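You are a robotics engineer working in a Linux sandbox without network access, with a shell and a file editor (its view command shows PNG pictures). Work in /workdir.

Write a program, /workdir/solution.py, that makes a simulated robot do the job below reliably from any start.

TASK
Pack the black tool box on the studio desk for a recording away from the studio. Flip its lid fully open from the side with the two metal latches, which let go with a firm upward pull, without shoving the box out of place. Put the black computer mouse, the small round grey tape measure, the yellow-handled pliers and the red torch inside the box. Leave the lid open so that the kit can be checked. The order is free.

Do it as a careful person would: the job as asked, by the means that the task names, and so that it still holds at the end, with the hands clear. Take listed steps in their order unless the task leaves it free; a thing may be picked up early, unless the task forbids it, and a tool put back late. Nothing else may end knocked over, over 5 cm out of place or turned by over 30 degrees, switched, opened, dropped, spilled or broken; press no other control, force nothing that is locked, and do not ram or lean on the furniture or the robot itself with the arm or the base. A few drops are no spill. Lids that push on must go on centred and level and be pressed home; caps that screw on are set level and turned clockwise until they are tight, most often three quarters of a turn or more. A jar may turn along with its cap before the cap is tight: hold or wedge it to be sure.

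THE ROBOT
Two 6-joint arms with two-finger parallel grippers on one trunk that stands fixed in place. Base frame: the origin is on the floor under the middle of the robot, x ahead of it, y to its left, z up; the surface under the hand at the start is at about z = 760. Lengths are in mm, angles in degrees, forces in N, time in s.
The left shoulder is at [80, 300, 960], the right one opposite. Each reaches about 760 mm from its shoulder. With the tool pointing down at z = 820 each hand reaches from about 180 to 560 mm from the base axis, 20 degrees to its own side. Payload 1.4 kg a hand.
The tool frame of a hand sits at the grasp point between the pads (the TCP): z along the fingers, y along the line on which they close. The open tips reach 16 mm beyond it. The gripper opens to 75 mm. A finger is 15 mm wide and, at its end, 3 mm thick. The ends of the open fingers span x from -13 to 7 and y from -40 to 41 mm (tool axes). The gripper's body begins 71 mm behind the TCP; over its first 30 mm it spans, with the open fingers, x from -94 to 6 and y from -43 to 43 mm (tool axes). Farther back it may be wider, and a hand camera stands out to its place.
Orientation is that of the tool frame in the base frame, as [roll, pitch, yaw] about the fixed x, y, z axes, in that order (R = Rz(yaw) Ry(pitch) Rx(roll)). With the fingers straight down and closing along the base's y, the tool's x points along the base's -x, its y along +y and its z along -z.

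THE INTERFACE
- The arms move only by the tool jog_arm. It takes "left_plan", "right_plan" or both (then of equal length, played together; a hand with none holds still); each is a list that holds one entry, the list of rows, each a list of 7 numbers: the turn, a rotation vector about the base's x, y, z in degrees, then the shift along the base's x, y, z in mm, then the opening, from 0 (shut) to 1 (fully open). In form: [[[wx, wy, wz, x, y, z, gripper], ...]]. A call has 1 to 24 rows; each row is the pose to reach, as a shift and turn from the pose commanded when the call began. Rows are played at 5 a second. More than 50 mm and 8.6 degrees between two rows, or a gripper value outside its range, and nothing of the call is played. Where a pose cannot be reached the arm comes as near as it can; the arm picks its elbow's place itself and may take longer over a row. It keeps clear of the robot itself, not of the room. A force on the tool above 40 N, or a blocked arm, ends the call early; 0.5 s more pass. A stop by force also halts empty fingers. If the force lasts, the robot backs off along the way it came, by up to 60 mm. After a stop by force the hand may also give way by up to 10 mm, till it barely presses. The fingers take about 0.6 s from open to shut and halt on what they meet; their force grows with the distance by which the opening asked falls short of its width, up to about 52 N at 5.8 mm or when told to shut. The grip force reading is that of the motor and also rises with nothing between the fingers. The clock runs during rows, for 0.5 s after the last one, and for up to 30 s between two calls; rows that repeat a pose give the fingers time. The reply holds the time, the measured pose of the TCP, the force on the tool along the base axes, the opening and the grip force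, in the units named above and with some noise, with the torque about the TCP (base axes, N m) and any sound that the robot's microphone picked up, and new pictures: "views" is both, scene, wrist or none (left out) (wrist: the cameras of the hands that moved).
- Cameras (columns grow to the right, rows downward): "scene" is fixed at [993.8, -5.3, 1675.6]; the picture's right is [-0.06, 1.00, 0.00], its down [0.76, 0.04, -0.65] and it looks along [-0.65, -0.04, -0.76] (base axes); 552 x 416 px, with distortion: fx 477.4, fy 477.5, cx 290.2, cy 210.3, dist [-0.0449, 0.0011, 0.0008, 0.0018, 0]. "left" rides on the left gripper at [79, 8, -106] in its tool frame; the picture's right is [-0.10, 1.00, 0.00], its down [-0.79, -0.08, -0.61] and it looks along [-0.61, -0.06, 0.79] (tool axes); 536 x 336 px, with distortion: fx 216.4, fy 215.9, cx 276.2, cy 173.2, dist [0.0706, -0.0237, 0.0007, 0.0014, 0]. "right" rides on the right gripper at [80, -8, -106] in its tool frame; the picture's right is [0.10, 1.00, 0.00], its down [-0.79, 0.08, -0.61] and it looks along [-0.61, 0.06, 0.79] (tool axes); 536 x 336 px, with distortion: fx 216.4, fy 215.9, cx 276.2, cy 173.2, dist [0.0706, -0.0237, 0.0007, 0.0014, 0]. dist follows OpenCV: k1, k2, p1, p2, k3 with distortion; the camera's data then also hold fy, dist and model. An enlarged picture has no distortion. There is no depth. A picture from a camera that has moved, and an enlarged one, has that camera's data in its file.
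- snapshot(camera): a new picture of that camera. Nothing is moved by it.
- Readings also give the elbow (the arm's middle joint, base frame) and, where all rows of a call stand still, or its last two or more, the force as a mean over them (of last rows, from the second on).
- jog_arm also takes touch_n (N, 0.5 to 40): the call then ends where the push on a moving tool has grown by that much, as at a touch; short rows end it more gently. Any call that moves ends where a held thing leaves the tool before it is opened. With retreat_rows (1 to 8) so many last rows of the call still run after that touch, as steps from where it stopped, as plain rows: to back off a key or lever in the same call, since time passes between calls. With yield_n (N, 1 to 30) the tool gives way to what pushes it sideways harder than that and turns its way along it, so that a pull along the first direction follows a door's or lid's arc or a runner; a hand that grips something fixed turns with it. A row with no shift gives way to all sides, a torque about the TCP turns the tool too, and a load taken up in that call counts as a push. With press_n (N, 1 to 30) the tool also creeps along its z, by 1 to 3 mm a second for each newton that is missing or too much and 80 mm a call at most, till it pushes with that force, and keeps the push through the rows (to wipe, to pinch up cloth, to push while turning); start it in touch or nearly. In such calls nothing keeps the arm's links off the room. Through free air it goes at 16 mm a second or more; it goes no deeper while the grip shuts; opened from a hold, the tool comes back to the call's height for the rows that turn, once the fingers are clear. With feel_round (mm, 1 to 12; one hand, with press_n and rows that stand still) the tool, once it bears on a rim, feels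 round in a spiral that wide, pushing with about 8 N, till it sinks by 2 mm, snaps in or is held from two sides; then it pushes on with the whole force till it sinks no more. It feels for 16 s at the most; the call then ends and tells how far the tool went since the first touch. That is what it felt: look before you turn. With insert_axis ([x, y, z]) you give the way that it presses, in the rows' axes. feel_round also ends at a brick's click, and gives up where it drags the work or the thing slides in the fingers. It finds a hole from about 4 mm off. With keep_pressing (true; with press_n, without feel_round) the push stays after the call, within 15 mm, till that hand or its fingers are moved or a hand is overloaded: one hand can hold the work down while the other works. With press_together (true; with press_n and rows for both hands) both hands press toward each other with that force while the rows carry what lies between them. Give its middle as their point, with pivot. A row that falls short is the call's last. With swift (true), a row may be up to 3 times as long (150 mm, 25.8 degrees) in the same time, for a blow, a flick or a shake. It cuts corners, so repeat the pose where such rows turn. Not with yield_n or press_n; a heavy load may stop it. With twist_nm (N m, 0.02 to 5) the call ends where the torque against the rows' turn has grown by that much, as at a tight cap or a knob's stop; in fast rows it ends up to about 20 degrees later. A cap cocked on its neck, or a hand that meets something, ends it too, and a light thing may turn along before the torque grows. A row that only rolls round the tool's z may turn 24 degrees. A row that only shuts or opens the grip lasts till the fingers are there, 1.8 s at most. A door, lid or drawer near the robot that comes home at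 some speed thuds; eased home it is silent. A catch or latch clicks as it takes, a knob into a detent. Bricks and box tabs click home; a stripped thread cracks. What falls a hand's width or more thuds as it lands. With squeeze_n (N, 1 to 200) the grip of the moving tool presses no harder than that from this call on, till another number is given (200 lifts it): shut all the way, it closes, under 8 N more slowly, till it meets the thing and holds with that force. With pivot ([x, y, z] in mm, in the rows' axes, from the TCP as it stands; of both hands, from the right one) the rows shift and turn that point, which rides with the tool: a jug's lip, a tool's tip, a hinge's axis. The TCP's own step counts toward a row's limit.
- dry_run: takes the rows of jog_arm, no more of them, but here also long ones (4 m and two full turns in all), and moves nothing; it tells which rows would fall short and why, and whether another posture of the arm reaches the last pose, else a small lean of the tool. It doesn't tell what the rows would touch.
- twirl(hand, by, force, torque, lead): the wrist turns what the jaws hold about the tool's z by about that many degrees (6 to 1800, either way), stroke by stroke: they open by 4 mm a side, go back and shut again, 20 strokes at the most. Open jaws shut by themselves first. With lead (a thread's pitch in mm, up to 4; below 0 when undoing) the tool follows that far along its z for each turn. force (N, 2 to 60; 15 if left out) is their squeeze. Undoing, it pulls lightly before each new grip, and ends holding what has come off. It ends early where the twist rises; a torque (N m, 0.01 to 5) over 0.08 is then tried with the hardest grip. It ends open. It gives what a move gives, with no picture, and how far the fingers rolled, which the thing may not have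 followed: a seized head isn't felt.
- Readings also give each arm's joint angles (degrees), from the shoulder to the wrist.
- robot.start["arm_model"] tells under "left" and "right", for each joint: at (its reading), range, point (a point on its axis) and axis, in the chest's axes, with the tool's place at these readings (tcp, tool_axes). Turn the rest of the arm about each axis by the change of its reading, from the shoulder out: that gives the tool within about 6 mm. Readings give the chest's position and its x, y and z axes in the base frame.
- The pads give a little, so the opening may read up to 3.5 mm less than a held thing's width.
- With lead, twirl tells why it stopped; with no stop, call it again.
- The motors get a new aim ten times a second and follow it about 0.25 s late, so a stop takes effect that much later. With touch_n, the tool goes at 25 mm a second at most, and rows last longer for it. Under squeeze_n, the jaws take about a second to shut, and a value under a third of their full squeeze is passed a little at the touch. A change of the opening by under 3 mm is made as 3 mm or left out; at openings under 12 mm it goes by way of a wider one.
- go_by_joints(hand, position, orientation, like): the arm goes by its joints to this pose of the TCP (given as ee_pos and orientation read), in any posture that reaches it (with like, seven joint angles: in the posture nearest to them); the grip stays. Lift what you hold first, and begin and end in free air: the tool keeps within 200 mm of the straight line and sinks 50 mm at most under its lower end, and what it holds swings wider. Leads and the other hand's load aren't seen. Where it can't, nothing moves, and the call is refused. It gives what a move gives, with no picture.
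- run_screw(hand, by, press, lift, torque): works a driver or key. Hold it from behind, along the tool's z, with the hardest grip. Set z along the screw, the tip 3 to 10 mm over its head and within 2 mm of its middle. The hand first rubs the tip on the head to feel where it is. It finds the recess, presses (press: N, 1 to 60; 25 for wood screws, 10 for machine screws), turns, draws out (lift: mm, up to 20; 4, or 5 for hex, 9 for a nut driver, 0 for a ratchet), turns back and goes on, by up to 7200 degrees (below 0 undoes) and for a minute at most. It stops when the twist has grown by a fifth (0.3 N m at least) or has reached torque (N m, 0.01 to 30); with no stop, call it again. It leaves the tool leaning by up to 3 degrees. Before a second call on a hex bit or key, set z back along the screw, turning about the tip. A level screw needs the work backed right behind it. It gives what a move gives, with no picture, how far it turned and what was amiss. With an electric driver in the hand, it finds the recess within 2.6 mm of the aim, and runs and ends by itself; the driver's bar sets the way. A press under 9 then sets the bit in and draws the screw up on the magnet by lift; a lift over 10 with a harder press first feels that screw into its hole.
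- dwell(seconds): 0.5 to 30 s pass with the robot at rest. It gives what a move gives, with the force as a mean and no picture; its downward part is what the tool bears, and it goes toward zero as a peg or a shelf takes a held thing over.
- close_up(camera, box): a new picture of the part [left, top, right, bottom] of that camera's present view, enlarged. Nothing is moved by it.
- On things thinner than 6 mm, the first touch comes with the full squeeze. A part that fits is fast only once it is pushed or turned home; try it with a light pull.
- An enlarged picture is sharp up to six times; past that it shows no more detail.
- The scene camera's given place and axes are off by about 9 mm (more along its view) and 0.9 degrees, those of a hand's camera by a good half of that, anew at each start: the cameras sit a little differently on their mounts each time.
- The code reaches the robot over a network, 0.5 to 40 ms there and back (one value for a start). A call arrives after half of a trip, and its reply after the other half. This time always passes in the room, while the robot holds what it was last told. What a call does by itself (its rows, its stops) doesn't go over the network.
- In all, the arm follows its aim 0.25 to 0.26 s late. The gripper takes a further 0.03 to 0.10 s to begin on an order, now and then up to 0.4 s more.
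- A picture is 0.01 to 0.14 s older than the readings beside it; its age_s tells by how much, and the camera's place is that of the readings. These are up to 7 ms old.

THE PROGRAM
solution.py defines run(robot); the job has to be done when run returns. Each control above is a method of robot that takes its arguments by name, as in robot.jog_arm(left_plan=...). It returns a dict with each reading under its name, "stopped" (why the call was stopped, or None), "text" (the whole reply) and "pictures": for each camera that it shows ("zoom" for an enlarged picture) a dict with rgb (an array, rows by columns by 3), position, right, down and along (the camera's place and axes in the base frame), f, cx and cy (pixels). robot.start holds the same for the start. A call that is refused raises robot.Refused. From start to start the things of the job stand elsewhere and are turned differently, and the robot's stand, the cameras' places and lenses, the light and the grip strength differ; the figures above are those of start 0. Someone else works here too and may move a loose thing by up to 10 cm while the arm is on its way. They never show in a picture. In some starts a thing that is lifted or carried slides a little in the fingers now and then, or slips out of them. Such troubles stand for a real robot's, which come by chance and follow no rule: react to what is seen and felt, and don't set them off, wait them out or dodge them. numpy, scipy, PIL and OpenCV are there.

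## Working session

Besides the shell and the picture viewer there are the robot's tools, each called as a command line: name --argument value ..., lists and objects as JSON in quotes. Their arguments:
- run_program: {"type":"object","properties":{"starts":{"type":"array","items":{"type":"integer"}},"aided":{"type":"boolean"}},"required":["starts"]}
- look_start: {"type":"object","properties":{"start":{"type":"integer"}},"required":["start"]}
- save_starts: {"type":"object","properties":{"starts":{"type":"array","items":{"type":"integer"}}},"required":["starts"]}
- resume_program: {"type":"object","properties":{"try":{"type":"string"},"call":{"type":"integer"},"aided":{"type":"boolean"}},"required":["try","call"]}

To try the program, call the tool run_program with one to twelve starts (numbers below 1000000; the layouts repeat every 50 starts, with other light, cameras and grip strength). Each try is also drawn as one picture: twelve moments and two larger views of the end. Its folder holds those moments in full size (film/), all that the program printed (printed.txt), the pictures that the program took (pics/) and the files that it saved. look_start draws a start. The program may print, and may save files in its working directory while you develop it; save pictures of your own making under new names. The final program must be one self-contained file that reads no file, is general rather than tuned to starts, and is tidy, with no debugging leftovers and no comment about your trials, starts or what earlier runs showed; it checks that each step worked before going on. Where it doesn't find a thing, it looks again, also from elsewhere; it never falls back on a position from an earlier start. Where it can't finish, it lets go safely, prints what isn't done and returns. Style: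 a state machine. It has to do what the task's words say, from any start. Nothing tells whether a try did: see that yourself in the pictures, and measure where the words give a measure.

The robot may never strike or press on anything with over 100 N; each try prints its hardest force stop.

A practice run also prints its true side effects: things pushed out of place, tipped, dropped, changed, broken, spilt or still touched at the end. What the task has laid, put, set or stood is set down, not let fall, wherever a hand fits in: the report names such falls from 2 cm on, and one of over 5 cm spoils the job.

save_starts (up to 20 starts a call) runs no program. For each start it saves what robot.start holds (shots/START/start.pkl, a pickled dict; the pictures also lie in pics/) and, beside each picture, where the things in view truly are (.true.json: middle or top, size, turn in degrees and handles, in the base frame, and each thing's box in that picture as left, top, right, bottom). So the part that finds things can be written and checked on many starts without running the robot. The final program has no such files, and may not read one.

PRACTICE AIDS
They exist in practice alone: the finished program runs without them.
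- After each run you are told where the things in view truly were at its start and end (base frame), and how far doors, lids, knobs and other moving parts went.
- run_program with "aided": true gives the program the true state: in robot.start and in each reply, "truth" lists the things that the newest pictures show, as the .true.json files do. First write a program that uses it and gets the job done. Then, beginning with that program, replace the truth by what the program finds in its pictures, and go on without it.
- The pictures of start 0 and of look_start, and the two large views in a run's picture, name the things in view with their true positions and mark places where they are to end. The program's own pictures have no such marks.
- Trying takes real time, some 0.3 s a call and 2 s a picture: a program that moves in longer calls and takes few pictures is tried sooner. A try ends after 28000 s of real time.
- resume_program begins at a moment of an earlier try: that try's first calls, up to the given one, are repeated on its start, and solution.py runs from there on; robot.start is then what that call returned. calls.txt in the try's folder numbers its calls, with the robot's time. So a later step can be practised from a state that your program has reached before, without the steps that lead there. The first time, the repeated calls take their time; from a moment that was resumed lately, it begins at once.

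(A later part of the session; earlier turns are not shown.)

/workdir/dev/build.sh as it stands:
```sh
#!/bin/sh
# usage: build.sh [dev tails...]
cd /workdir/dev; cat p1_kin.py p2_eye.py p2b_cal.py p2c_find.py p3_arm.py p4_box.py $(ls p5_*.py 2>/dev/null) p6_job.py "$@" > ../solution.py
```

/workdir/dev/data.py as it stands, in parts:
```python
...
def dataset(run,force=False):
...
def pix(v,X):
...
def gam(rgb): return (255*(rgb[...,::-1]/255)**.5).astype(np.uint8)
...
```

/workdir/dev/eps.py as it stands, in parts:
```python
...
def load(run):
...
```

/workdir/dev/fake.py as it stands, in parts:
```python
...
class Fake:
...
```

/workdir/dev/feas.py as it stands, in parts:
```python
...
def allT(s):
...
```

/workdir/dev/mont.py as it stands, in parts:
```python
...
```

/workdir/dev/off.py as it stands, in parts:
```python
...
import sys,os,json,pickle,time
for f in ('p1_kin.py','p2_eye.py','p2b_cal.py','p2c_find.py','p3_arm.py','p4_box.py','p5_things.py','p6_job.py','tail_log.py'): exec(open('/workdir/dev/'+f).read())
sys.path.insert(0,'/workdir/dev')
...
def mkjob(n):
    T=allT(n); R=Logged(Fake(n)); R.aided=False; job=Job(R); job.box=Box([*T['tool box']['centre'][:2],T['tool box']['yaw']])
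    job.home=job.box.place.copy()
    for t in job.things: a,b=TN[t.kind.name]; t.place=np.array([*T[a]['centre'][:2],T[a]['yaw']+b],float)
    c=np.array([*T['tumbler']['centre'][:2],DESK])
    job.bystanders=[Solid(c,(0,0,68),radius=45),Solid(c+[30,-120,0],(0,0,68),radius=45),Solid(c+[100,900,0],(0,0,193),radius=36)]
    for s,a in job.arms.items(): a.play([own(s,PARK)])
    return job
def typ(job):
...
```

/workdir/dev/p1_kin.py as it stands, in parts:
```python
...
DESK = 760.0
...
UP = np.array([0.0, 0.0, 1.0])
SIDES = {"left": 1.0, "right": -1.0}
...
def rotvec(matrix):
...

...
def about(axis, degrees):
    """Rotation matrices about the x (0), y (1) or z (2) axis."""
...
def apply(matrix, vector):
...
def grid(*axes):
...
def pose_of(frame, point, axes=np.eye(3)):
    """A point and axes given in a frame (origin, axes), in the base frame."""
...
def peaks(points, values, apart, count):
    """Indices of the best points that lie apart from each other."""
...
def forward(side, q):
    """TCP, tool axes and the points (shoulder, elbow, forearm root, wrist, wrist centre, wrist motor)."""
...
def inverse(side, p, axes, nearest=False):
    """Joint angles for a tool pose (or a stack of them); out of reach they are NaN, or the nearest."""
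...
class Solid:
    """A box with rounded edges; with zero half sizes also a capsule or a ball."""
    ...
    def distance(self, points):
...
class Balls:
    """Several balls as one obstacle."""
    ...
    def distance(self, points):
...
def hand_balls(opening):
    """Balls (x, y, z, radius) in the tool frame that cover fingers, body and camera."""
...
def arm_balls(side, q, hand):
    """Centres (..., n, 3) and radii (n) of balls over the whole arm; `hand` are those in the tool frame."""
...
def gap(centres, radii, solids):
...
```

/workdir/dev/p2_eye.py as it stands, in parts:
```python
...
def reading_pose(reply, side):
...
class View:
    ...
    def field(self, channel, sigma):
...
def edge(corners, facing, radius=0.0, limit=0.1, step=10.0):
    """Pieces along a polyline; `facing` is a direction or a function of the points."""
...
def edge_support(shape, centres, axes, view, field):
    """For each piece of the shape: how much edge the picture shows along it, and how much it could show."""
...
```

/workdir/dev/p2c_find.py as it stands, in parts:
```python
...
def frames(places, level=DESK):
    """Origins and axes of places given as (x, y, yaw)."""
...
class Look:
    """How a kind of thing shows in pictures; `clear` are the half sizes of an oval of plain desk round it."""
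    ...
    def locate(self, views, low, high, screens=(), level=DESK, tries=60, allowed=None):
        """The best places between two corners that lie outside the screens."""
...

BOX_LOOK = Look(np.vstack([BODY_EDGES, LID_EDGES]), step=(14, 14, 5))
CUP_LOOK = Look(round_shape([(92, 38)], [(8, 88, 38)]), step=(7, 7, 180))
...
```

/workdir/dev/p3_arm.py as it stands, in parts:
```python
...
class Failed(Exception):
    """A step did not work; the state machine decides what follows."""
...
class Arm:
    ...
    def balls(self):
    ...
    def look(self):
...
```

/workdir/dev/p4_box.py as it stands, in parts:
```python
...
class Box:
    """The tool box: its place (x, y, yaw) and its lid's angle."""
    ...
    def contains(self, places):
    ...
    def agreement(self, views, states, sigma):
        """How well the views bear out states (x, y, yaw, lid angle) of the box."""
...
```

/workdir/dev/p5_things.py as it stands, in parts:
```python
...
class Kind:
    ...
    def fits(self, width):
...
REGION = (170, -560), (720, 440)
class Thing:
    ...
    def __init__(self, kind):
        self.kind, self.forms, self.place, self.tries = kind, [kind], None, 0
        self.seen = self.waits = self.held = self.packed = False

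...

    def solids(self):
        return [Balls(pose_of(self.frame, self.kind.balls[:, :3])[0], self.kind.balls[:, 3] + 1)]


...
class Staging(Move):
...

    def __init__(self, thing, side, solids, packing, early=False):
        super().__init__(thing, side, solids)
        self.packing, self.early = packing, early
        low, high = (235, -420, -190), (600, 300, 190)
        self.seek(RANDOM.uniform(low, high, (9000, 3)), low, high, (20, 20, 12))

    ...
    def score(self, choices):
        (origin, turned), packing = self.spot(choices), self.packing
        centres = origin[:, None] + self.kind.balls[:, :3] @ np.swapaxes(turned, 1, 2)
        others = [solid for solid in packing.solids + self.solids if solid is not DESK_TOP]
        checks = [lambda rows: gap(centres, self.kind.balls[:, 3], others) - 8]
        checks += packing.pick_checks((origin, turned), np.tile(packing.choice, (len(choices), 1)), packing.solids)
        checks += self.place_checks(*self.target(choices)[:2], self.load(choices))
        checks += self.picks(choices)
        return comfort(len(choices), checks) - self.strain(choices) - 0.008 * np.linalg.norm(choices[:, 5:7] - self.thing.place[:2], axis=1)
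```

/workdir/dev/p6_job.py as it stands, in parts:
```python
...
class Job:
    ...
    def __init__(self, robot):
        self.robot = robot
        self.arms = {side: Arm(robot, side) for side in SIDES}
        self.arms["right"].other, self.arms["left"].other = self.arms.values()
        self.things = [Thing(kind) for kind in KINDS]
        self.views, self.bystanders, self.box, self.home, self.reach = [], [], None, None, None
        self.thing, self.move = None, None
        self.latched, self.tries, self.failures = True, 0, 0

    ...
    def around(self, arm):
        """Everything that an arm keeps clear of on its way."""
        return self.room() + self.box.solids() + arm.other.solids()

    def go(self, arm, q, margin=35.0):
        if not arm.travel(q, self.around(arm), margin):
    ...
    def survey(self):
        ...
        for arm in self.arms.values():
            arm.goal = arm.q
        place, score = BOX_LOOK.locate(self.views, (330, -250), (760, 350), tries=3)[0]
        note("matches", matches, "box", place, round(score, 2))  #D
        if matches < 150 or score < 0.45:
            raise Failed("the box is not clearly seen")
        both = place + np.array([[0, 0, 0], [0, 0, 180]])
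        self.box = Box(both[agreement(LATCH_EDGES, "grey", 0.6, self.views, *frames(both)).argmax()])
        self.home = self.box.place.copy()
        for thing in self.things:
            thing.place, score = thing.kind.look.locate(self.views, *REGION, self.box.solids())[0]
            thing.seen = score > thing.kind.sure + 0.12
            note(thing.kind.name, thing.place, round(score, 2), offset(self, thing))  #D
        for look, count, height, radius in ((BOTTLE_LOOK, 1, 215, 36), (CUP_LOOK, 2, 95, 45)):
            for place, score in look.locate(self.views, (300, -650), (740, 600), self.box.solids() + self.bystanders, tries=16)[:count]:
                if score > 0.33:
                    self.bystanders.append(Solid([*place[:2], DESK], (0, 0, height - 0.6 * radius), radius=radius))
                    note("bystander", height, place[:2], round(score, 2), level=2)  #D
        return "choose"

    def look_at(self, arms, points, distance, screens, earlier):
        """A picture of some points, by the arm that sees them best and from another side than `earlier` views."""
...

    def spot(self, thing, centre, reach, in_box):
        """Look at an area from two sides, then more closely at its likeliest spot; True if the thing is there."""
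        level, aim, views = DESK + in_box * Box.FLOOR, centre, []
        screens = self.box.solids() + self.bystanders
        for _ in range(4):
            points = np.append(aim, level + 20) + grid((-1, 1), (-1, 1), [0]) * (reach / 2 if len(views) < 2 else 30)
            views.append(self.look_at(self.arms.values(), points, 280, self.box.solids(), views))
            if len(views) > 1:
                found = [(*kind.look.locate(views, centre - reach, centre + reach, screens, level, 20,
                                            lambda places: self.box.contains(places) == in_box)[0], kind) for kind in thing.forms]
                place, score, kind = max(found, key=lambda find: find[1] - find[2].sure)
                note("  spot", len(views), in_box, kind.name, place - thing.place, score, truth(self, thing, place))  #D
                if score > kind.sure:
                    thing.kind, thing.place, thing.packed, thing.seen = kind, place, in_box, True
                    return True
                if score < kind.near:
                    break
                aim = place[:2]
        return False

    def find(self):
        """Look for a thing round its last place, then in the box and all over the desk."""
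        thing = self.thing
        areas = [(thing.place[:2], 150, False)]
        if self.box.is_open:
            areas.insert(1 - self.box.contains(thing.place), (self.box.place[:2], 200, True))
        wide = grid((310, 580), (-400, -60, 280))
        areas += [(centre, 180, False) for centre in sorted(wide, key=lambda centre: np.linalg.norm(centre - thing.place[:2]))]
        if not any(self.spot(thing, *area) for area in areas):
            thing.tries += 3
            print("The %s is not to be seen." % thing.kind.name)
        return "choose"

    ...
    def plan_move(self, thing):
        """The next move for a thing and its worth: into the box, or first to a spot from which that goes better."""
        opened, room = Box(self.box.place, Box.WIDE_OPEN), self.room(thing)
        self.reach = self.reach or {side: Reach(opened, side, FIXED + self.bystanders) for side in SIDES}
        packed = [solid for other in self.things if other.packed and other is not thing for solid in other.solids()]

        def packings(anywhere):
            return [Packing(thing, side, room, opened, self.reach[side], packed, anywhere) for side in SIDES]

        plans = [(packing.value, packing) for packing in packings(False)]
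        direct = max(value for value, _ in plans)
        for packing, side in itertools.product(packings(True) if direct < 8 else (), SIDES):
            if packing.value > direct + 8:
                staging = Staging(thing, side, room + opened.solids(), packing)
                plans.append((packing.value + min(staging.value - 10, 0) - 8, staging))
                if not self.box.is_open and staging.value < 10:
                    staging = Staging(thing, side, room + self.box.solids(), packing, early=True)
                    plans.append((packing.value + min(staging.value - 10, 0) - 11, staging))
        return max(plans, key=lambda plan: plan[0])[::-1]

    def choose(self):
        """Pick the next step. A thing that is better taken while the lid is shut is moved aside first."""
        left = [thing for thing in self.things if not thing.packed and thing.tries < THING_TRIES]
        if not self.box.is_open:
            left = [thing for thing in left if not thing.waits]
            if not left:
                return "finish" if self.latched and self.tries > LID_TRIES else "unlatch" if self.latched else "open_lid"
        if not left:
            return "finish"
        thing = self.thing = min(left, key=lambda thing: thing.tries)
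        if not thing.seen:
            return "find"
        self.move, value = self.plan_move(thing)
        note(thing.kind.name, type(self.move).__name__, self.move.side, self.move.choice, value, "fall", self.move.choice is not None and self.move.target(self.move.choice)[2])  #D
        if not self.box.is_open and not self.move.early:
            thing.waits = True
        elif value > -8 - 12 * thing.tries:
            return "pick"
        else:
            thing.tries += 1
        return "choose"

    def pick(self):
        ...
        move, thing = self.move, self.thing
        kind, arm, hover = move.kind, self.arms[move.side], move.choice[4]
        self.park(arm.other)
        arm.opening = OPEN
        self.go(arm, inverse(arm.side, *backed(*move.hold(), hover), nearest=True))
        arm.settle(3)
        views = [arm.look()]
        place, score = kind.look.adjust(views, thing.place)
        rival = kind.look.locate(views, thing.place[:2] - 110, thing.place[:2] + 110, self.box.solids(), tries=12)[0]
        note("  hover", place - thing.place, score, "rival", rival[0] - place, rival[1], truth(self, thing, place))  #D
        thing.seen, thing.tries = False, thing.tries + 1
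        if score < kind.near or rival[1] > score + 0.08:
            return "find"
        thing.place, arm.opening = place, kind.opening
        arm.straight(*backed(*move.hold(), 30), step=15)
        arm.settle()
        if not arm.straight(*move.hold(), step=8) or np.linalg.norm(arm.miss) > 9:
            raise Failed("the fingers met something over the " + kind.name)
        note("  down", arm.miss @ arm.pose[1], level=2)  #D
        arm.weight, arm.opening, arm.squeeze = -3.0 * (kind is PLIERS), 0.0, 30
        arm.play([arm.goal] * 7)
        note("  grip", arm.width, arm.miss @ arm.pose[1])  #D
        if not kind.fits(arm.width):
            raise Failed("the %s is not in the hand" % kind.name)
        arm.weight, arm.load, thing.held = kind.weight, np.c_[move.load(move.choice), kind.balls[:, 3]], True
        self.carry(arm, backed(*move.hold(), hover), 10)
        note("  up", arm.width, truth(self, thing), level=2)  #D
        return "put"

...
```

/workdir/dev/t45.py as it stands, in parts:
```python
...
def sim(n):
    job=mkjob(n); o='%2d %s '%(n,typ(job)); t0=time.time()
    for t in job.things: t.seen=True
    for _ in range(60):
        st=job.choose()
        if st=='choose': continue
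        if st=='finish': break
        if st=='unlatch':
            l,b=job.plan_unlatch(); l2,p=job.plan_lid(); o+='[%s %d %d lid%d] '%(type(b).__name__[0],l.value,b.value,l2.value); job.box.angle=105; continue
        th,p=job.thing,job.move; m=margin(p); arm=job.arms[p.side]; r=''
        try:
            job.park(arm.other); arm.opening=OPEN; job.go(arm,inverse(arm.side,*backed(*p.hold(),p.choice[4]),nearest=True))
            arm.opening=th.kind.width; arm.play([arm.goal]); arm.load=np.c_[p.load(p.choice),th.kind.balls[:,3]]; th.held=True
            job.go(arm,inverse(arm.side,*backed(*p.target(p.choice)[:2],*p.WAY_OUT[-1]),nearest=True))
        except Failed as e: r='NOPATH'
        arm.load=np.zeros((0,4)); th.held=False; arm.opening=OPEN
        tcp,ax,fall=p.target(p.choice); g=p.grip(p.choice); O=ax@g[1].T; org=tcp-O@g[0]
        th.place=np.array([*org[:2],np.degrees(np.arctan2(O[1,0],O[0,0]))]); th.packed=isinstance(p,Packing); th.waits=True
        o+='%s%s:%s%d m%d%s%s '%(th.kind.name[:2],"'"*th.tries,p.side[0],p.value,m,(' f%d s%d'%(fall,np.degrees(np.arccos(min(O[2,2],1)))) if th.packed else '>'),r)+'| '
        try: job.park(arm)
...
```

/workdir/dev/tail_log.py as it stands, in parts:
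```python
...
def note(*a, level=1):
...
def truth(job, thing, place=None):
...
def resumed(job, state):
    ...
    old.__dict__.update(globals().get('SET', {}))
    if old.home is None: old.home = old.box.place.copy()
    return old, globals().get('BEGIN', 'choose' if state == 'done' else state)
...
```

View /workdir/view/v.png

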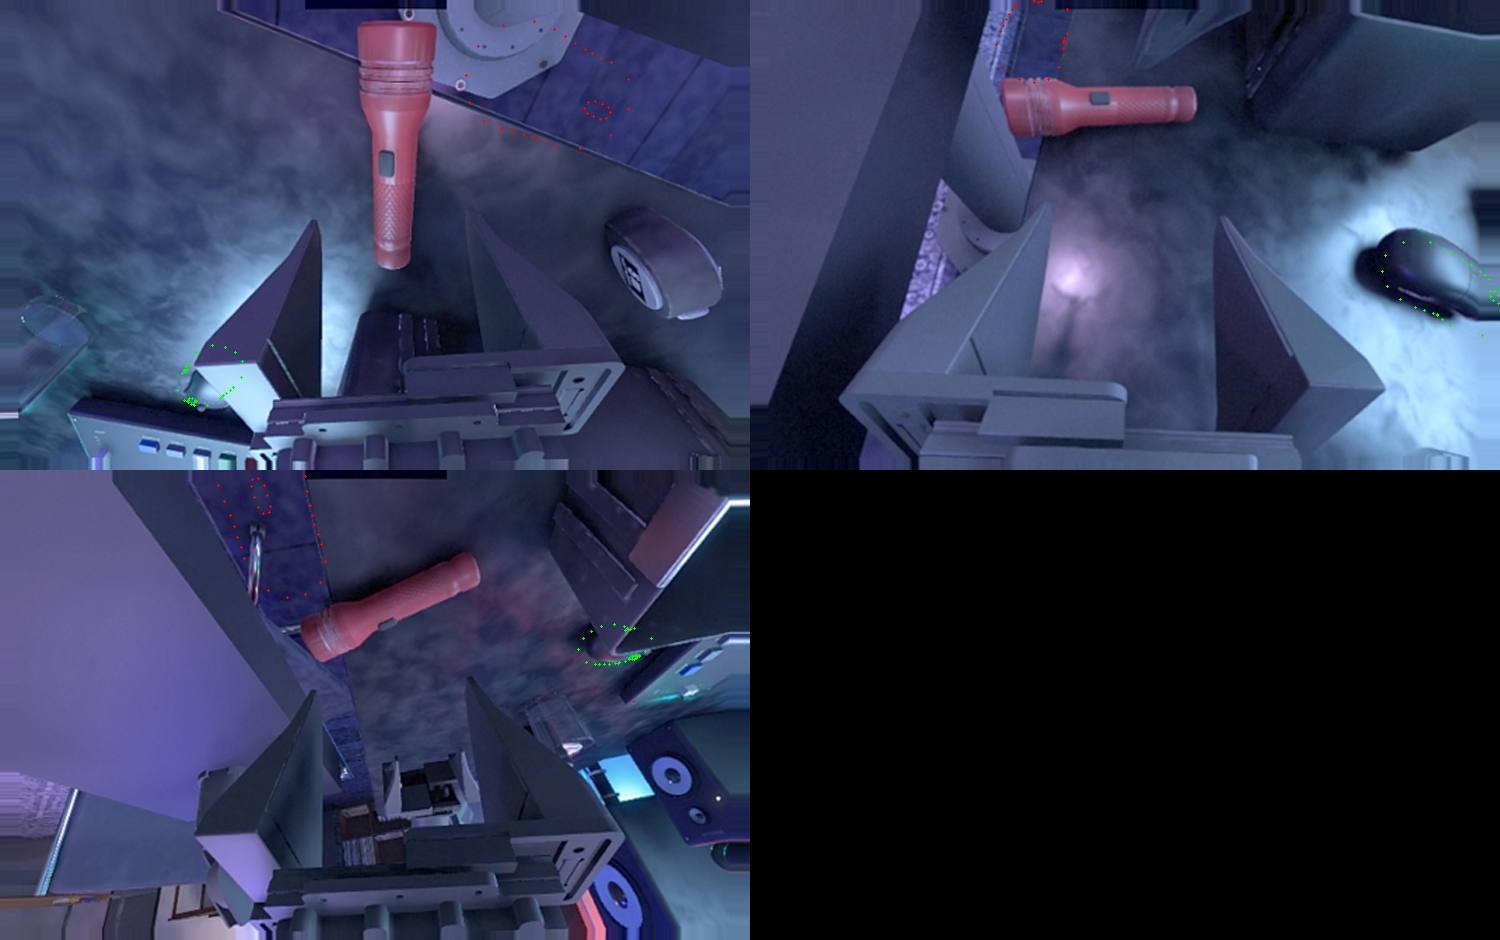

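```bash
cd /workdir/dev; export OMP_NUM_THREADS=1; cat > t64.py <<'E'
from eps import *
V=[v for v in load('044_start16') if 499<=v['call']<=511]
def on(v,px):
    r=v.axes@np.r_[(np.array(px)/1.4-v.middle)/v.focal,1]; return v.position+r*(DESK-v.position[2])/r[2]
for px in ((245,0),(470,113),(720,203)): print(on(V[0]['view'],px))
for px in ((298,0),(326,90),(365,265)): print(on(V[2]['view'],px))
print(V[0]['T']['torch'])
X=[]
for n in range(50):
    T=allT(n); X.append([n]+[T[k]['centre'][0] if k in T else 0 for k in('torch','pliers','computer mouse','tape measure','tool box','tumbler','water bottle','notepad','transport controller')]+[T['tumbler']['centre'][1]])
X=np.array(X); print(X[:,1:6].min(0),X[:,1:6].max(0)); print([sorted(set(X[:,i])) for i in range(6,11)]); print(np.sort(X[:,1:5].min(1)))
print(sorted({k for n in range(50) for k in allT(n)}))
E
python3 t64.py
```

```text
[ 204.8 -276.9  760. ]
[ 222.9 -117.4  760. ]
[224.7  95.6 760. ]
[219.8 -54.5 760. ]
[ 223.8 -118.7  760. ]
[ 217.8 -462.3  760. ]
{'name': 'torch', 'centre': [270.0, -163.0, 782.0], 'size': [167.0, 44.0, 44.0], 'yaw': -165.0, 'tilt': 0, 'foot_top_z': [760.0, 804.0], 'handles': [[293.0, -157.0, 778.0]]}
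[214. 216. 401. 215. 446.] [408. 484. 658. 447. 648.]
[[np.float64(490.0), np.float64(540.0), np.float64(590.0), np.float64(640.0)], [np.float64(0.0), np.float64(590.0), np.float64(640.0), np.float64(690.0), np.float64(740.0)], [np.float64(380.0), np.float64(430.0), np.float64(480.0), np.float64(530.0)], [np.float64(0.0), np.float64(710.0), np.float64(760.0), np.float64(810.0)], [np.float64(-510.0), np.float64(-460.0), np.float64(-410.0), np.float64(-360.0)]]
[214. 215. 224. 237. 242. 258. 260. 260. 264. 265. 266. 266. 269. 272. 273. 274. 275. 276. 277. 281. 282. 283. 283. 284. 285. 286. 292. 294. 297. 298. 301. 305. 306. 307. 307. 309. 313. 316. 318. 323. 325. 327. 332.
 334. 337. 337. 339. 342. 343. 396.]
['computer mouse', 'controller arm key', 'controller bounce key', 'controller level fader', 'controller play key', 'controller record key', 'controller stop key', 'controller undo key', 'lid', 'mug', 'notepad', 'pliers', 'tape measure', 'tool box', 'tool box lid', 'torch', 'transport controller', 'tumbler', 'water bottle']
```

```bash
cd /workdir/dev; cat > t64.py <<'E'
from off import *
for tx in (490,540,590,640):
    o=[]
    for n in range(50):
        T=allT(n)
        if T['tumbler']['centre'][0]==tx: o.append('%d%s:%d/%d'%(n,typ(mkjob(n)),min(T[k]['centre'][0] for k in('torch','pliers','computer mouse','tape measure')),T['tool box']['centre'][0]))
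    print(tx,' '.join(o))
E
python3 t64.py
```

```text
490 4A:260/446 6A:284/485 11A:237/450 12A:242/521 19B:266/532 25A:215/519 26A:214/488 32B:272/559 36A:265/575 43A:258/460 44C:224/480 49B:292/569
540 0A:264/535 2A:273/507 3B:285/498 5B:274/487 7B:325/574 8A:298/526 9A:301/571 15B:276/550 16A:283/522 17A:334/596 18A:318/511 21B:269/630 27A:294/553 29A:277/564 30C:260/532 31A:307/537 33B:282/501 34B:313/546 35A:286/630 37B:281/540 39B:266/630 40A:323/510 41B:283/558 45A:337/510 46B:297/530 47A:305/510 48B:275/556
590 1A:307/560 10B:342/643 13B:316/596 14A:339/582 22C:306/560 23B:332/555 24B:327/599 28B:337/648 38B:343/547 42B:309/560
640 20B:396/598
```

```bash
cd /workdir/dev; cat data.py | head -30; ls /tmp/*.pkl ../view/*.pkl *.pkl 2>/dev/null; for d in ../runs/*; do [ -f $d/log.pkl ] && python3 - "$d" <<'E'
import sys,pickle
try:
    st,log=pickle.load(open(sys.argv[1]+'/log.pkl','rb'))
    if st['t']==0: print(sys.argv[1][8:],sum(n=='snapshot' for n,_,_ in log[:50]),end='; ')
except Exception as e: pass
E
done
```

```text
import pickle,sys,time,os,glob,re
for f in ('p1_kin.py','p2_eye.py','p2b_cal.py','p2c_find.py','p3_arm.py','p4_box.py'): exec(open('/workdir/dev/'+f).read())
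from mont import mont
import json
np.set_printoptions(precision=1,suppress=True,linewidth=200)
def allT(s):
    A={}
    for c in ['left','right','scene']:
        for t in json.load(open(f'/workdir/shots/{s%50}/pics/000_{c}.true.json'))['things']: A[t['name']]=t
    return A
def getviews(run):
    st,log=pickle.load(open(run+'/log.pkl','rb')); V=[]; last=st; T={}
    for i,r in enumerate([st]+[l[2] for l in log]):
        if 'left_ee_pos' in r: last=r
        T.update({t['name']:t for t in r.get('truth',[])})
        for S in SIDES:
            if S in r.get('pictures',{}): v=View(S,{**last,'pictures':r['pictures']}); v.call=i; v.truth=dict(T); V.append(v)
    return V
def dataset(run,force=False):
    run=run if '/' in run else '/workdir/runs/'+run; V=getviews(run); n=len(V) if '015_' in run else 22; f=run+'/cal.pkl'
    if force or not os.path.exists(f):
        cal={s:Calibration() for s in SIDES}; m=calibrate(V[:n],cal)
        for v in V[n:]: v.position,v.axes=cal[v.side].camera(v,cal[v.side].values)
        pickle.dump(([(v.position,v.axes) for v in V],{s:(c.values,c.shift) for s,c in cal.items()},m),open(f,'wb'))
    P,c,m=pickle.load(open(f,'rb'))
    for v,(p,a) in zip(V,P): v.position,v.axes=p,a
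    return V[:n],V[n:],allT(int(re.search(r'start(\d+)',run).group(1))),c
def pix(v,X):
    l=(X-v.position)@v.axes; return (l[...,:2]/np.maximum(l[...,2:],1)*v.focal+v.middle).astype(np.float32)
def gam(rgb): return (255*(rgb[...,::-1]/255)**.5).astype(np.uint8)
/tmp/cand_015_start1.pkl
/tmp/cand_015_start10.pkl
/tmp/log.pkl
boxD.pkl
boxP.pkl
006_start40 0; 007_start40 0; 008_start40 0; 009_start47 9; 010_start40 0; 012_start40 0; 013_start40 0; 015_start1 1; 015_start10 1; 015_start22 1; 015_start3 1; 016_start22 4; 017_start2 20; 017_start7 20; 018_start15 20; 018_start16 20; 024_start15 0; 024_start19 0; 024_start23 0; 024_start32 0; 024_start33 0; 024_start34 0; 024_start38 0; 024_start65 0; 032_start16 20; 032_start19 20; 038_start34 20; 038_start7 20; 
```

```bash
cd /workdir/dev; export OMP_NUM_THREADS=1; cat > t65.py <<'E'
from data import *
RUNS=['015_start1','015_start10','015_start22','015_start3','016_start22','017_start2','017_start7','018_start15','018_start16','032_start16','032_start19','038_start34','038_start7']
LINE=edge([(0,-450,0),(0,450,0)],UP,limit=-2,step=25)
for run in RUNS[int(sys.argv[1])::2]:
    V,_,T,c=dataset(run)
    def score(x,sigma):
        total=np.zeros((2,len(x),len(LINE)))
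        for v in V: total+=edge_support(LINE,*frames(np.c_[x[:,0],0*x[:,0],x[:,1]]),v,v.field('grey',sigma))
        return total[0].sum(1)/total[1].sum(1)
    g=grid(np.arange(130,380,3),np.arange(-3,3.1,.5)); s=score(g,1.2); p=peaks(g*(1,0),s,20,3)
    s2=agreement(LINE,'grey',1.2,V,*frames(np.c_[g[:,0],0*g[:,0],g[:,1]]),margin=900); p2=peaks(g*(1,0),s2,20,3)
    print(run,len(V),'true',T['tumbler']['centre'][0]-320,[(*g[i].tolist(),round(float(s[i]),3)) for i in p],[(*g[i].tolist(),round(float(s2[i]),2)) for i in p2],flush=True)
E
(python3 t65.py 0 > /tmp/a0 &  python3 t65.py 1 > /tmp/a1; wait); cat /tmp/a0 /tmp/a1 | sort
```

```text
015_start1 25 true 270.0 [(169.0, -1.0, 0.38), (289.0, -3.0, 0.342), (139.0, -1.0, 0.266)] [(289.0, -3.0, 0.47), (169.0, -1.0, 0.45), (139.0, -1.0, 0.41)]
015_start10 25 true 270.0 [(268.0, -3.0, 0.488), (142.0, 0.0, 0.391), (340.0, 2.5, 0.14)] [(268.0, -3.0, 0.58), (136.0, -1.5, 0.39), (340.0, 2.5, 0.23)]
015_start22 25 true 270.0 [(271.0, -3.0, 0.483), (133.0, -0.5, 0.384), (154.0, -3.0, 0.211)] [(271.0, -3.0, 0.66), (133.0, -0.5, 0.52), (154.0, -3.0, 0.32)]
015_start3 25 true 220.0 [(223.0, -3.0, 0.314), (175.0, -1.0, 0.242), (139.0, -0.5, 0.195)] [(220.0, -3.0, 0.44), (175.0, -1.0, 0.39), (142.0, 0.0, 0.38)]
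016_start22 6 true 270.0 [(283.0, -3.0, inf), (310.0, 2.0, 0.222), (364.0, 1.5, 0.18)] [(328.0, -3.0, 0.23), (370.0, 2.5, 0.19), (349.0, 0.5, 0.11)]
017_start2 22 true 220.0 [(223.0, -1.5, 0.473), (139.0, 2.5, 0.365), (379.0, -3.0, 0.165)] [(223.0, -2.0, 0.66), (136.0, 1.5, 0.48), (379.0, -3.0, 0.28)]
017_start7 22 true 220.0 [(133.0, -2.0, 0.353), (226.0, -3.0, 0.252), (166.0, -0.5, 0.135)] [(136.0, -1.0, 0.49), (226.0, -3.0, 0.41), (166.0, -0.5, 0.26)]
018_start15 22 true 220.0 [(133.0, -1.0, 0.381), (220.0, -3.0, 0.352), (163.0, -1.0, 0.11)] [(220.0, -3.0, 0.52), (133.0, -0.5, 0.47), (163.0, -1.0, 0.23)]
018_start16 22 true 220.0 [(226.0, -2.0, 0.444), (139.0, 1.5, 0.384), (169.0, 1.5, 0.121)] [(226.0, -2.0, 0.63), (142.0, 1.5, 0.5), (169.0, 1.5, 0.18)]
032_start16 22 true 220.0 [(226.0, -2.0, 0.427), (139.0, 1.5, 0.384), (166.0, 1.5, 0.104)] [(226.0, -2.0, 0.62), (139.0, 1.5, 0.51), (166.0, -1.5, 0.19)]
032_start19 22 true 170.0 [(172.0, -3.0, 0.391), (133.0, -1.0, 0.356), (229.0, 0.5, 0.077)] [(175.0, -3.0, 0.52), (133.0, -1.0, 0.43), (154.0, 3.0, 0.15)]
038_start34 22 true 220.0 [(226.0, -1.0, 0.557), (142.0, 3.0, 0.319), (172.0, 0.5, 0.144)] [(226.0, -1.0, 0.73), (142.0, 3.0, 0.44), (172.0, 0.5, 0.24)]
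038_start7 22 true 220.0 [(139.0, -1.5, 0.457), (226.0, -3.0, 0.206), (172.0, -0.5, 0.162)] [(139.0, -1.5, 0.56), (226.0, -3.0, 0.32), (172.0, -0.5, 0.27)]/workdir/dev/t65.py:9: RuntimeWarning: divide by zero encountered in divide
  return total[0].sum(1)/total[1].sum(1)
/workdir/dev/t65.py:9: RuntimeWarning: invalid value encountered in divide
  return total[0].sum(1)/total[1].sum(1)
```

```bash
cd /workdir/dev; export OMP_NUM_THREADS=1; cat > t66.py <<'E'
from data import *
ims=[]
for run in ('038_start7','015_start1','015_start10','032_start19'):
    V,_,T,c=dataset(run)
    xs,ys=np.arange(460,100,-2.),np.arange(650,-650,-2.); P=np.stack([*np.meshgrid(xs,ys,indexing='ij'),np.full((len(xs),len(ys)),DESK)],-1)
    A=[]
    for v in V:
        p=pix(v,P); im=cv2.remap(v.rgb,p,None,cv2.INTER_LINEAR).astype(float); m=cv2.remap(v.mask,p,None,cv2.INTER_NEAREST); im[m==0]=np.nan; A.append(im)
    im=gam(np.nan_to_num(np.nanmedian(A,0))).copy(); r=int((460-(T['tumbler']['centre'][0]-320))/2); im[r,::8]=(0,255,0); ims.append(im)
cv2.imwrite('../view/v.png',np.vstack([np.hstack(ims[:2]),np.hstack(ims[2:])]))
E
python3 t66.py 2>/dev/null
```

```text
(no output)
```

View /workdir/view/v.png

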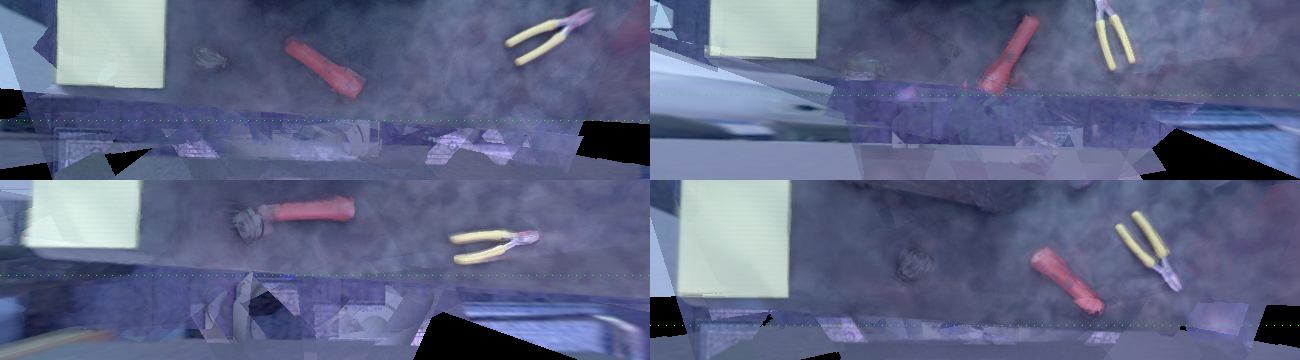

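```bash
cd /workdir/dev; export OMP_NUM_THREADS=1; sed -i "s/'016_start22',//; s/np.arange(130,380,3),np.arange(-3,3.1,.5)/np.arange(156,380,2),np.arange(-8,8.1,.4)/; s/(0,-450,0),(0,450,0)/(0,-420,0),(0,340,0)/; s/T\['tumbler'\]\['centre'\]\[0\]-320,/T['tumbler']['centre'][0]-320,T['tumbler']['centre'][1],/; s/\*g\[i\].tolist()/*g[i].round(1).tolist()/g" t65.py; (python3 t65.py 0 > /tmp/a0 &  python3 t65.py 1 > /tmp/a1; wait); cat /tmp/a0 /tmp/a1 | sort
```

```text
015_start1 25 true 270.0 -510.0 [(286.0, -3.6, 0.465), (168.0, -0.8, 0.426), (192.0, -6.4, 0.124)] [(286.0, -4.0, 0.64), (168.0, -0.8, 0.59), (252.0, 2.8, 0.2)]
015_start10 25 true 270.0 -460.0 [(268.0, -3.6, 0.62), (246.0, -8.0, 0.184), (308.0, 6.4, 0.147)] [(268.0, -4.0, 0.71), (292.0, 6.0, 0.23), (246.0, -7.6, 0.22)]
015_start22 25 true 270.0 -460.0 [(274.0, -3.6, 0.543), (156.0, -3.2, 0.189), (252.0, 0.8, 0.149)] [(274.0, -3.6, 0.7), (160.0, -0.8, 0.34), (360.0, 6.4, 0.2)]
015_start3 25 true 220.0 -360.0 [(216.0, -4.4, 0.548), (176.0, -1.2, 0.241), (378.0, -4.4, 0.175)] [(216.0, -4.4, 0.74), (174.0, -1.6, 0.38), (238.0, 0.0, 0.23)]
017_start2 22 true 220.0 -460.0 [(222.0, -2.0, 0.546), (376.0, -5.6, 0.193), (156.0, 8.0, 0.154)] [(222.0, -2.0, 0.64), (376.0, -5.6, 0.32), (354.0, -1.2, 0.27)]
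017_start7 22 true 220.0 -510.0 [(226.0, -4.4, 0.543), (166.0, -0.8, 0.159), (252.0, 1.2, 0.08)] [(226.0, -4.4, 0.73), (166.0, -0.8, 0.32), (252.0, 1.2, 0.15)]
018_start15 22 true 220.0 -410.0 [(218.0, -3.6, 0.575), (250.0, 5.6, 0.102), (156.0, 5.6, 0.099)] [(218.0, -3.6, 0.74), (160.0, -1.2, 0.19), (250.0, 5.6, 0.16)]
018_start16 22 true 220.0 -460.0 [(226.0, -2.0, 0.443), (160.0, 8.0, 0.179), (204.0, -6.4, 0.106)] [(226.0, -2.0, 0.62), (160.0, 8.0, 0.34), (378.0, -7.2, 0.16)]
032_start16 22 true 220.0 -460.0 [(224.0, -1.6, 0.426), (158.0, 8.0, 0.164), (202.0, -6.8, 0.108)] [(224.0, -1.6, 0.62), (160.0, 8.0, 0.31), (378.0, -6.8, 0.17)]
032_start19 22 true 170.0 -460.0 [(174.0, -3.6, 0.528), (196.0, 5.6, 0.108), (354.0, 6.0, 0.086)] [(174.0, -3.6, 0.64), (352.0, 6.0, 0.17), (202.0, 3.6, 0.15)]
038_start34 22 true 220.0 -410.0 [(226.0, -0.8, 0.597), (320.0, 3.6, 0.141), (164.0, -3.6, 0.138)] [(226.0, -0.8, 0.75), (320.0, 3.6, 0.26), (164.0, -3.6, 0.25)]
038_start7 22 true 220.0 -510.0 [(228.0, -4.8, 0.507), (174.0, -0.8, 0.148), (254.0, 2.8, 0.092)] [(228.0, -4.8, 0.71), (176.0, -1.2, 0.27), (254.0, 2.8, 0.19)]
```

```bash
cd /workdir/dev; export OMP_NUM_THREADS=1; cat > t67.py <<'E'
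from off import *
s,log=pickle.load(open('../runs/049_start34/log.pkl','rb')); r=log[138-80][2]; print(r['text'][:400])
B={}
for side in SIDES:
    q=inverse(side,*reading_pose(r,side),nearest=True); c,rad=arm_balls(side,q,hand_balls(r[side+'_gripper_width'])); B[side]=c,rad; print(side,q,forward(side,q)[0],forward(side,q)[2].round().astype(int).tolist())
d=np.linalg.norm(B['left'][0][:,None]-B['right'][0],axis=-1)-B['left'][1][:,None]-B['right'][1]
for k in np.argsort(d.ravel())[:3]:
    a,b=np.unravel_index(k,d.shape); print('  ',a,b,round(d[a,b]),B['left'][0][a],B['right'][0][b])
print(len(hand_balls(0)), [ (i+80,log[i][0],len(log[i][1].get('left_plan',[[]])[0]),len(log[i][1].get('right_plan',[[]])[0])) for i in range(53,60)])
E
python3 t67.py
```

```text
t: 267.8
left_ee_pos: [347.9, 68.7, 1138.6]
left_orientation: [168.4, -48.8, 26.0]
left_force: [0.7, -2.8, 2.6]
left_torque: [-0.04, 0.05, -0.01]
left_gripper_width: 74.9
left_grasp_force: 0.2
left_joint angles: [62.9, 2.5, 0.0, 87.7, 71.3, 137.2, -104.5]
left_elbow: [73.8, 272.0, 1224.0]
right_ee_pos: [370.3, 160.8, 872.8]
right_orientation: [-104.1, 11.1, -72.9]
right_force: [-2.2, -2.3, -0.3]
r
left [-62.9   2.6  87.5  71.4  47.1 104.5] [ 347.9   68.7 1138.6] [[69, 282, 960], [75, 271, 1224], [75, 271, 1284], [186, 53, 1283], [197, 32, 1213], [233, -39, 1239]]
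right [ 71.9  50.6  98.4 -37.2 -50.  -61.5] [370.3 160.8 872.8] [[66, -281, 960], [129, -87, 1128], [145, -38, 1158], [184, 82, 949], [206, 147, 921], [215, 177, 999]]
   49 39 29 [ 217.    -6.7 1227.4] [ 145.3  -38.1 1158.5]
   48 39 32 [ 197.    32.3 1212.8] [ 145.3  -38.1 1158.5]
   48 40 39 [ 197.    32.3 1212.8] [ 150.9  -21.  1128.5]
35 [(133, 'jog_arm', 8, 0), (134, 'snapshot', 0, 0), (135, 'jog_arm', 24, 0), (136, 'jog_arm', 15, 0), (137, 'snapshot', 0, 0), (138, 'jog_arm', 0, 24), (139, 'jog_arm', 24, 0)]
```

```bash
cd /workdir/dev; python3 - <<'E'
s=open('p2c_find.py').read()
s=s.replace('''BOX_LOOK = Look(''','''def desk_brink(views):
    """The space off the desk's near edge."""
    line = edge([(0, -420, 0), (0, 340, 0)], UP, limit=-2, step=25)
    places = grid(np.arange(150, 380, 2), [0], np.arange(-8, 8, 0.4))
    x, _, yaw = places[np.argmax(agreement(line, "grey", 1.2, views, *frames(places), margin=900) + places[:, 0] / 1000)]
    return Solid(apply(about(2, yaw), (-500, 0, 0)) + (x, 0, DESK), (500, 2000, 500), about(2, yaw))


BOX_LOOK = Look(''')
open('p2c_find.py','w').write(s)
s=open('p5_things.py').read()
s=s.replace('''        self.kind, self.forms, self.place, self.tries = kind, [kind], None, 0
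''','''        self.kind, self.forms, self.place, self.tries, self.missed = kind, [kind], None, 0, []
''')
s=s.replace('''    def __init__(self, thing, side, solids, packing, early=False):
        super().__init__(thing, side, solids)
        self.packing, self.early = packing, early
        low, high = (235, -420, -190), (600, 300, 190)
''','''    def __init__(self, thing, side, solids, brink, packing, early=False):
        super().__init__(thing, side, solids)
        self.brink, self.packing, self.early = brink, packing, early
        low, high = (200, -420, -190), (600, 300, 190)
''').replace('''        checks = [lambda rows: gap(centres, self.kind.balls[:, 3], others) - 8]
''','''        checks = [lambda rows: gap(centres, self.kind.balls[:, 3], others) - 8,
                  lambda rows: np.minimum(gap(centres[rows], -20, [self.brink]), self.brink.distance(origin[rows]) - 28)]
''')
open('p5_things.py','w').write(s)
s=open('p6_job.py').read()
s=s.replace('''        self.views, self.bystanders, self.box, self.home, self.reach = [], [], None, None, None
''','''        self.views, self.bystanders, self.brink, self.box, self.home, self.reach = [], [], None, None, None, None
''').replace('''arm.other.solids()

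    def go(''','''arm.other.solids(margin=15)

    def on_desk(self, places):
        return self.brink.distance(frames(places)[0]) > 0

    def go(''').replace('''        self.home = self.box.place.copy()
        for thing in self.things:
            thing.place, score = thing.kind.look.locate(self.views, *REGION, self.box.solids())[0]
''','''        self.home, self.brink = self.box.place.copy(), desk_brink(self.views)
        note("brink", self.brink.centre[0] + 500, rotvec(self.brink.axes)[2])  #D
        for thing in self.things:
            thing.place, score = thing.kind.look.locate(self.views, *REGION, self.box.solids(), allowed=self.on_desk)[0]
''')
a=s.index("    def spot(self"); b=s.index("    def find(self")
s=s[:a]+'''    def spot(self, thing, centre, reach, in_box):
        """Look at an area from two sides, then more closely at its likeliest spot; True if the thing is there."""
        def allowed(places):
            return (self.box.contains(places) == in_box) & self.on_desk(places)

        level, aim, views = DESK + in_box * Box.FLOOR, centre, []
        screens = self.box.solids() + self.bystanders
        for _ in range(4):
            points = np.append(aim, level + 20) + grid((-1, 1), (-1, 1), [0]) * (reach / 2 if len(views) < 2 else 30)
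            views.append(self.look_at(self.arms.values(), points, 280, self.box.solids(), views))
            if len(views) > 1:
                found = [(place, score - thing.doubt(place), kind) for kind in thing.forms
                         for place, score in kind.look.locate(views, centre - reach, centre + reach, screens, level, 20, allowed)]
                place, score, kind = max(found, key=lambda find: find[1] - find[2].sure)
                note("  spot", len(views), in_box, kind.name, place - thing.place, score, truth(self, thing, place))  #D
                if score > kind.sure + 0.08 * (len(views) == 2):
                    thing.kind, thing.place, thing.packed, thing.seen = kind, place, in_box, True
                    return True
                if score < kind.near:
                    break
                aim = place[:2]
        return False

'''+s[b:]
s=s.replace("room + opened.solids(), packing)","room + opened.solids(), self.brink, packing)").replace("room + self.box.solids(), packing, early=True)","room + self.box.solids(), self.brink, packing, early=True)")
s=s.replace('''        else:
            thing.tries += 1
        return "choose"''','''        else:
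            thing.tries, thing.seen = thing.tries + 1, self.move.choice is not None
        return "choose"''')
s=s.replace('''self.box.solids(), tries=12)[0]''','''self.box.solids(), DESK, 12, self.on_desk)[0]''')
s=s.replace('''        if score < kind.near or rival[1] > score + 0.08:
            return "find"''','''        if score < kind.near or rival[1] > score + 0.08:
            thing.missed.append(place)
            return "find"''')
s=s.replace('''        if not kind.fits(arm.width):
            raise Failed("the %s is not in the hand" % kind.name)''','''        if not kind.fits(arm.width):
            thing.missed.append(place)
            raise Failed("the %s is not in the hand" % kind.name)''')
open('p6_job.py','w').write(s)
s=open('p5_things.py').read()
s=s.replace('''    def solids(self):
        return [Balls(pose_of(self.frame''','''    def doubt(self, place):
        """What a place loses in score for each time that the thing was sought there in vain."""
        return 0.05 * sum(np.linalg.norm(place[:2] - missed[:2]) < 15 for missed in self.missed)

    def solids(self):
        return [Balls(pose_of(self.frame''')
open('p5_things.py','w').write(s)
s=open('off.py').read()
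s=s.replace("    for s,a in job.arms","    job.brink=Solid(apply(about(2,-3),(-500,0,0))+(c[0]-316,0,DESK),(500,2000,500),about(2,-3))\n    for s,a in job.arms")
open('off.py','w').write(s)
s=open('tail_log.py').read()
s=s.replace("    if old.home is None:","    if old.brink is None: old.brink = Solid((globals().get('BRINK', 225) - 500, 0, DESK), (500, 2000, 500))\n    if old.home is None:")
open('tail_log.py','w').write(s)
E
export OMP_NUM_THREADS=1 OPENBLAS_NUM_THREADS=1; ./build.sh tail_log.py; (python3 t45.py 3 7 10 13 20 21 23 24 28 32 25 4 > /tmp/a0 2>&1 &  python3 t45.py 5 15 19 33 34 37 38 39 41 42 46 48 49 > /tmp/a1 2>&1; wait); cat /tmp/a0 /tmp/a1 | sort -n
```

```text
Still running in the background as job /tmp/bash_jobs.1000/b1cd3aeb08fe (pid 4029).
```

```bash
cat /tmp/a0 /tmp/a1 | sort -n
```

```text
                                                              ~~~~~^^^^^^^^^^^^^^^^^^^^^^^^^^^^^^^^^^^^^
                                    ~~~^^^
    arm.opening=th.kind.width; arm.play([arm.goal]); arm.load=np.c_[p.load(p.choice),th.kind.balls[:,3]]; th.held=True
    for n in map(int,sys.argv[1:]): sim(n)
    res = self.concatenate(tuple(objs), axis=axis)
  File "/workdir/dev/t45.py", line 18, in sim
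  File "/workdir/dev/t45.py", line 29, in <module>
Traceback (most recent call last):
ValueError: all the input array dimensions except for the concatenation axis must match exactly, but along dimension 0, the array at index 0 has size 7 and the array at index 1 has size 8
 3 B ta:l16 m18> | [K 17 7 lid16] pl:r14 m12 f14 s32 | to:l4 m5> | to:l20 m18 f0 s12 | mo:r7 m13 f27 s37 | ta:l21 m18 f0 s5 |   160s
 5 B ta:l17 m18> | [K 17 5 lid15] pl:l20 m17 f0 s0 | to:l19 m18 f0 s19 | mo:r10 m9 f13 s29 | ta:l20 m18 f0 s0 |   88s
 7 B [K 17 8 lid14] ta:r-1 m9 f29 s18 | pl':r-16 m4 f37 s32 | to':r-15 m4 f34 s54 | mo'':r15 m18> | mo'':l-11 m5 f33 s61 |   145s
10 B [K 16 8 lid13] ta':l-15 m4 f33 s10 | to'':l-26 m4 f39 s41 | pl'''':r18 m18> | pl'''':l-40 m-2 f33 s31 | mo'''':r16 m18> | mo'''':l-34 m2 f43 s42 |   273s
13 B [K 17 8 lid14] pl:r-1 m7 f24 s27 | to:r2 m6 f14 s18 | mo:r1 m13 f26 s44 | ta:r5 m15 f30 s30 |   79s
15 B [K 17 8 lid15] pl:r20 m18 f6 s15 | to:r16 m15 f12 s18 | mo:r6 m13 f28 s34 | ta:r5 m8 f3 s90 |   70s
19 B ta:l19 m18> | [K 17 8 lid15] pl:r22 m18 f1 s5 | to:r16 m11 f3 s16 | mo:r12 m17 f22 s19 | ta:r20 m17 f6 s12 |   82s
33 B ta:l-1 m3> | [K 17 8 lid16] pl:r-1 m3> | pl:l6 m4 f0 s0 | to:l20 m18 f0 s11 | mo:r0 m6 f19 s28 | ta:l20 m20 f1 s8 |   117s
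34 B ta:l12 m11> | [K 17 8 lid16] pl:r9 m9> | pl:l8 m10 f11 s9 | to:l9 m12 f14 s18 | mo:r-3 m5 f24 s39 | ta:l13 m11 f1 s3 |   146s
37 B [K 17 8 lid16] pl:r13 m12> | pl:l19 m15 f0 s0 | to:l20 m18 f0 s6 | mo:r11 m16> | mo:l14 m18 f14 s1 | ta:l14 m18 f0 s0 |   99s
38 B ta:l12 m18> | [K 17 8 lid15] pl:r7 m6 f10 s24 | to:r7 m8 f9 s44 | mo:r4 m11 f25 s40 | ta:r6 m17 f31 s34 |   109s
39 B [K 16 8 lid13] ta:r-5 m4 f19 s8 | to':r-17 m3 f36 s33 | mo''':r-37 m-1 f33 s61 | pl'''':r13 m10> | pl'''':r-36 m1 f41 s32 |   163s
41 B [K 17 8 lid16] pl:r15 m12> | pl:l21 m18 f0 s0 | to:l21 m18 f0 s27 | mo:r15 m18> | mo:l12 m14 f14 s0 | ta:l13 m17 f12 s37 |   96s
42 B [K 17 8 lid15] pl:r16 m13 f13 s32 | to:r10 m12 f15 s17 | mo:r5 m12 f26 s46 | ta:r9 m9 f6 s13 |   62s
46 B mo:r12 m12> | ta:l12 m10> | [K 17 8 lid16] pl:l15 m17 f1 s3 | to:l18 m18 f0 s11 | mo:l14 m17 f16 s3 | ta:l18 m16 f0 s1 |   96s
48 B [K 17 8 lid14] pl:r22 m18 f0 s0 | to:r18 m17 f7 s36 | mo:r13 m17 f21 s21 | ta:r10 m10 f0 s2 |   56s
```

```bash
kill -- -$(cat /tmp/bash_jobs.1000/b1cd3aeb08fe/pid) 2>/dev/null; cd /workdir/dev; sed -i "s/        if st=='choose': continue/        if st=='find': job.thing.seen=True; continue\n        if st=='choose': continue/" t45.py; echo "VERBOSE=1; DEV_PATIENCE=10" > state.py; ./build.sh state.py tail_log.py
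```

```text
(no output)
```

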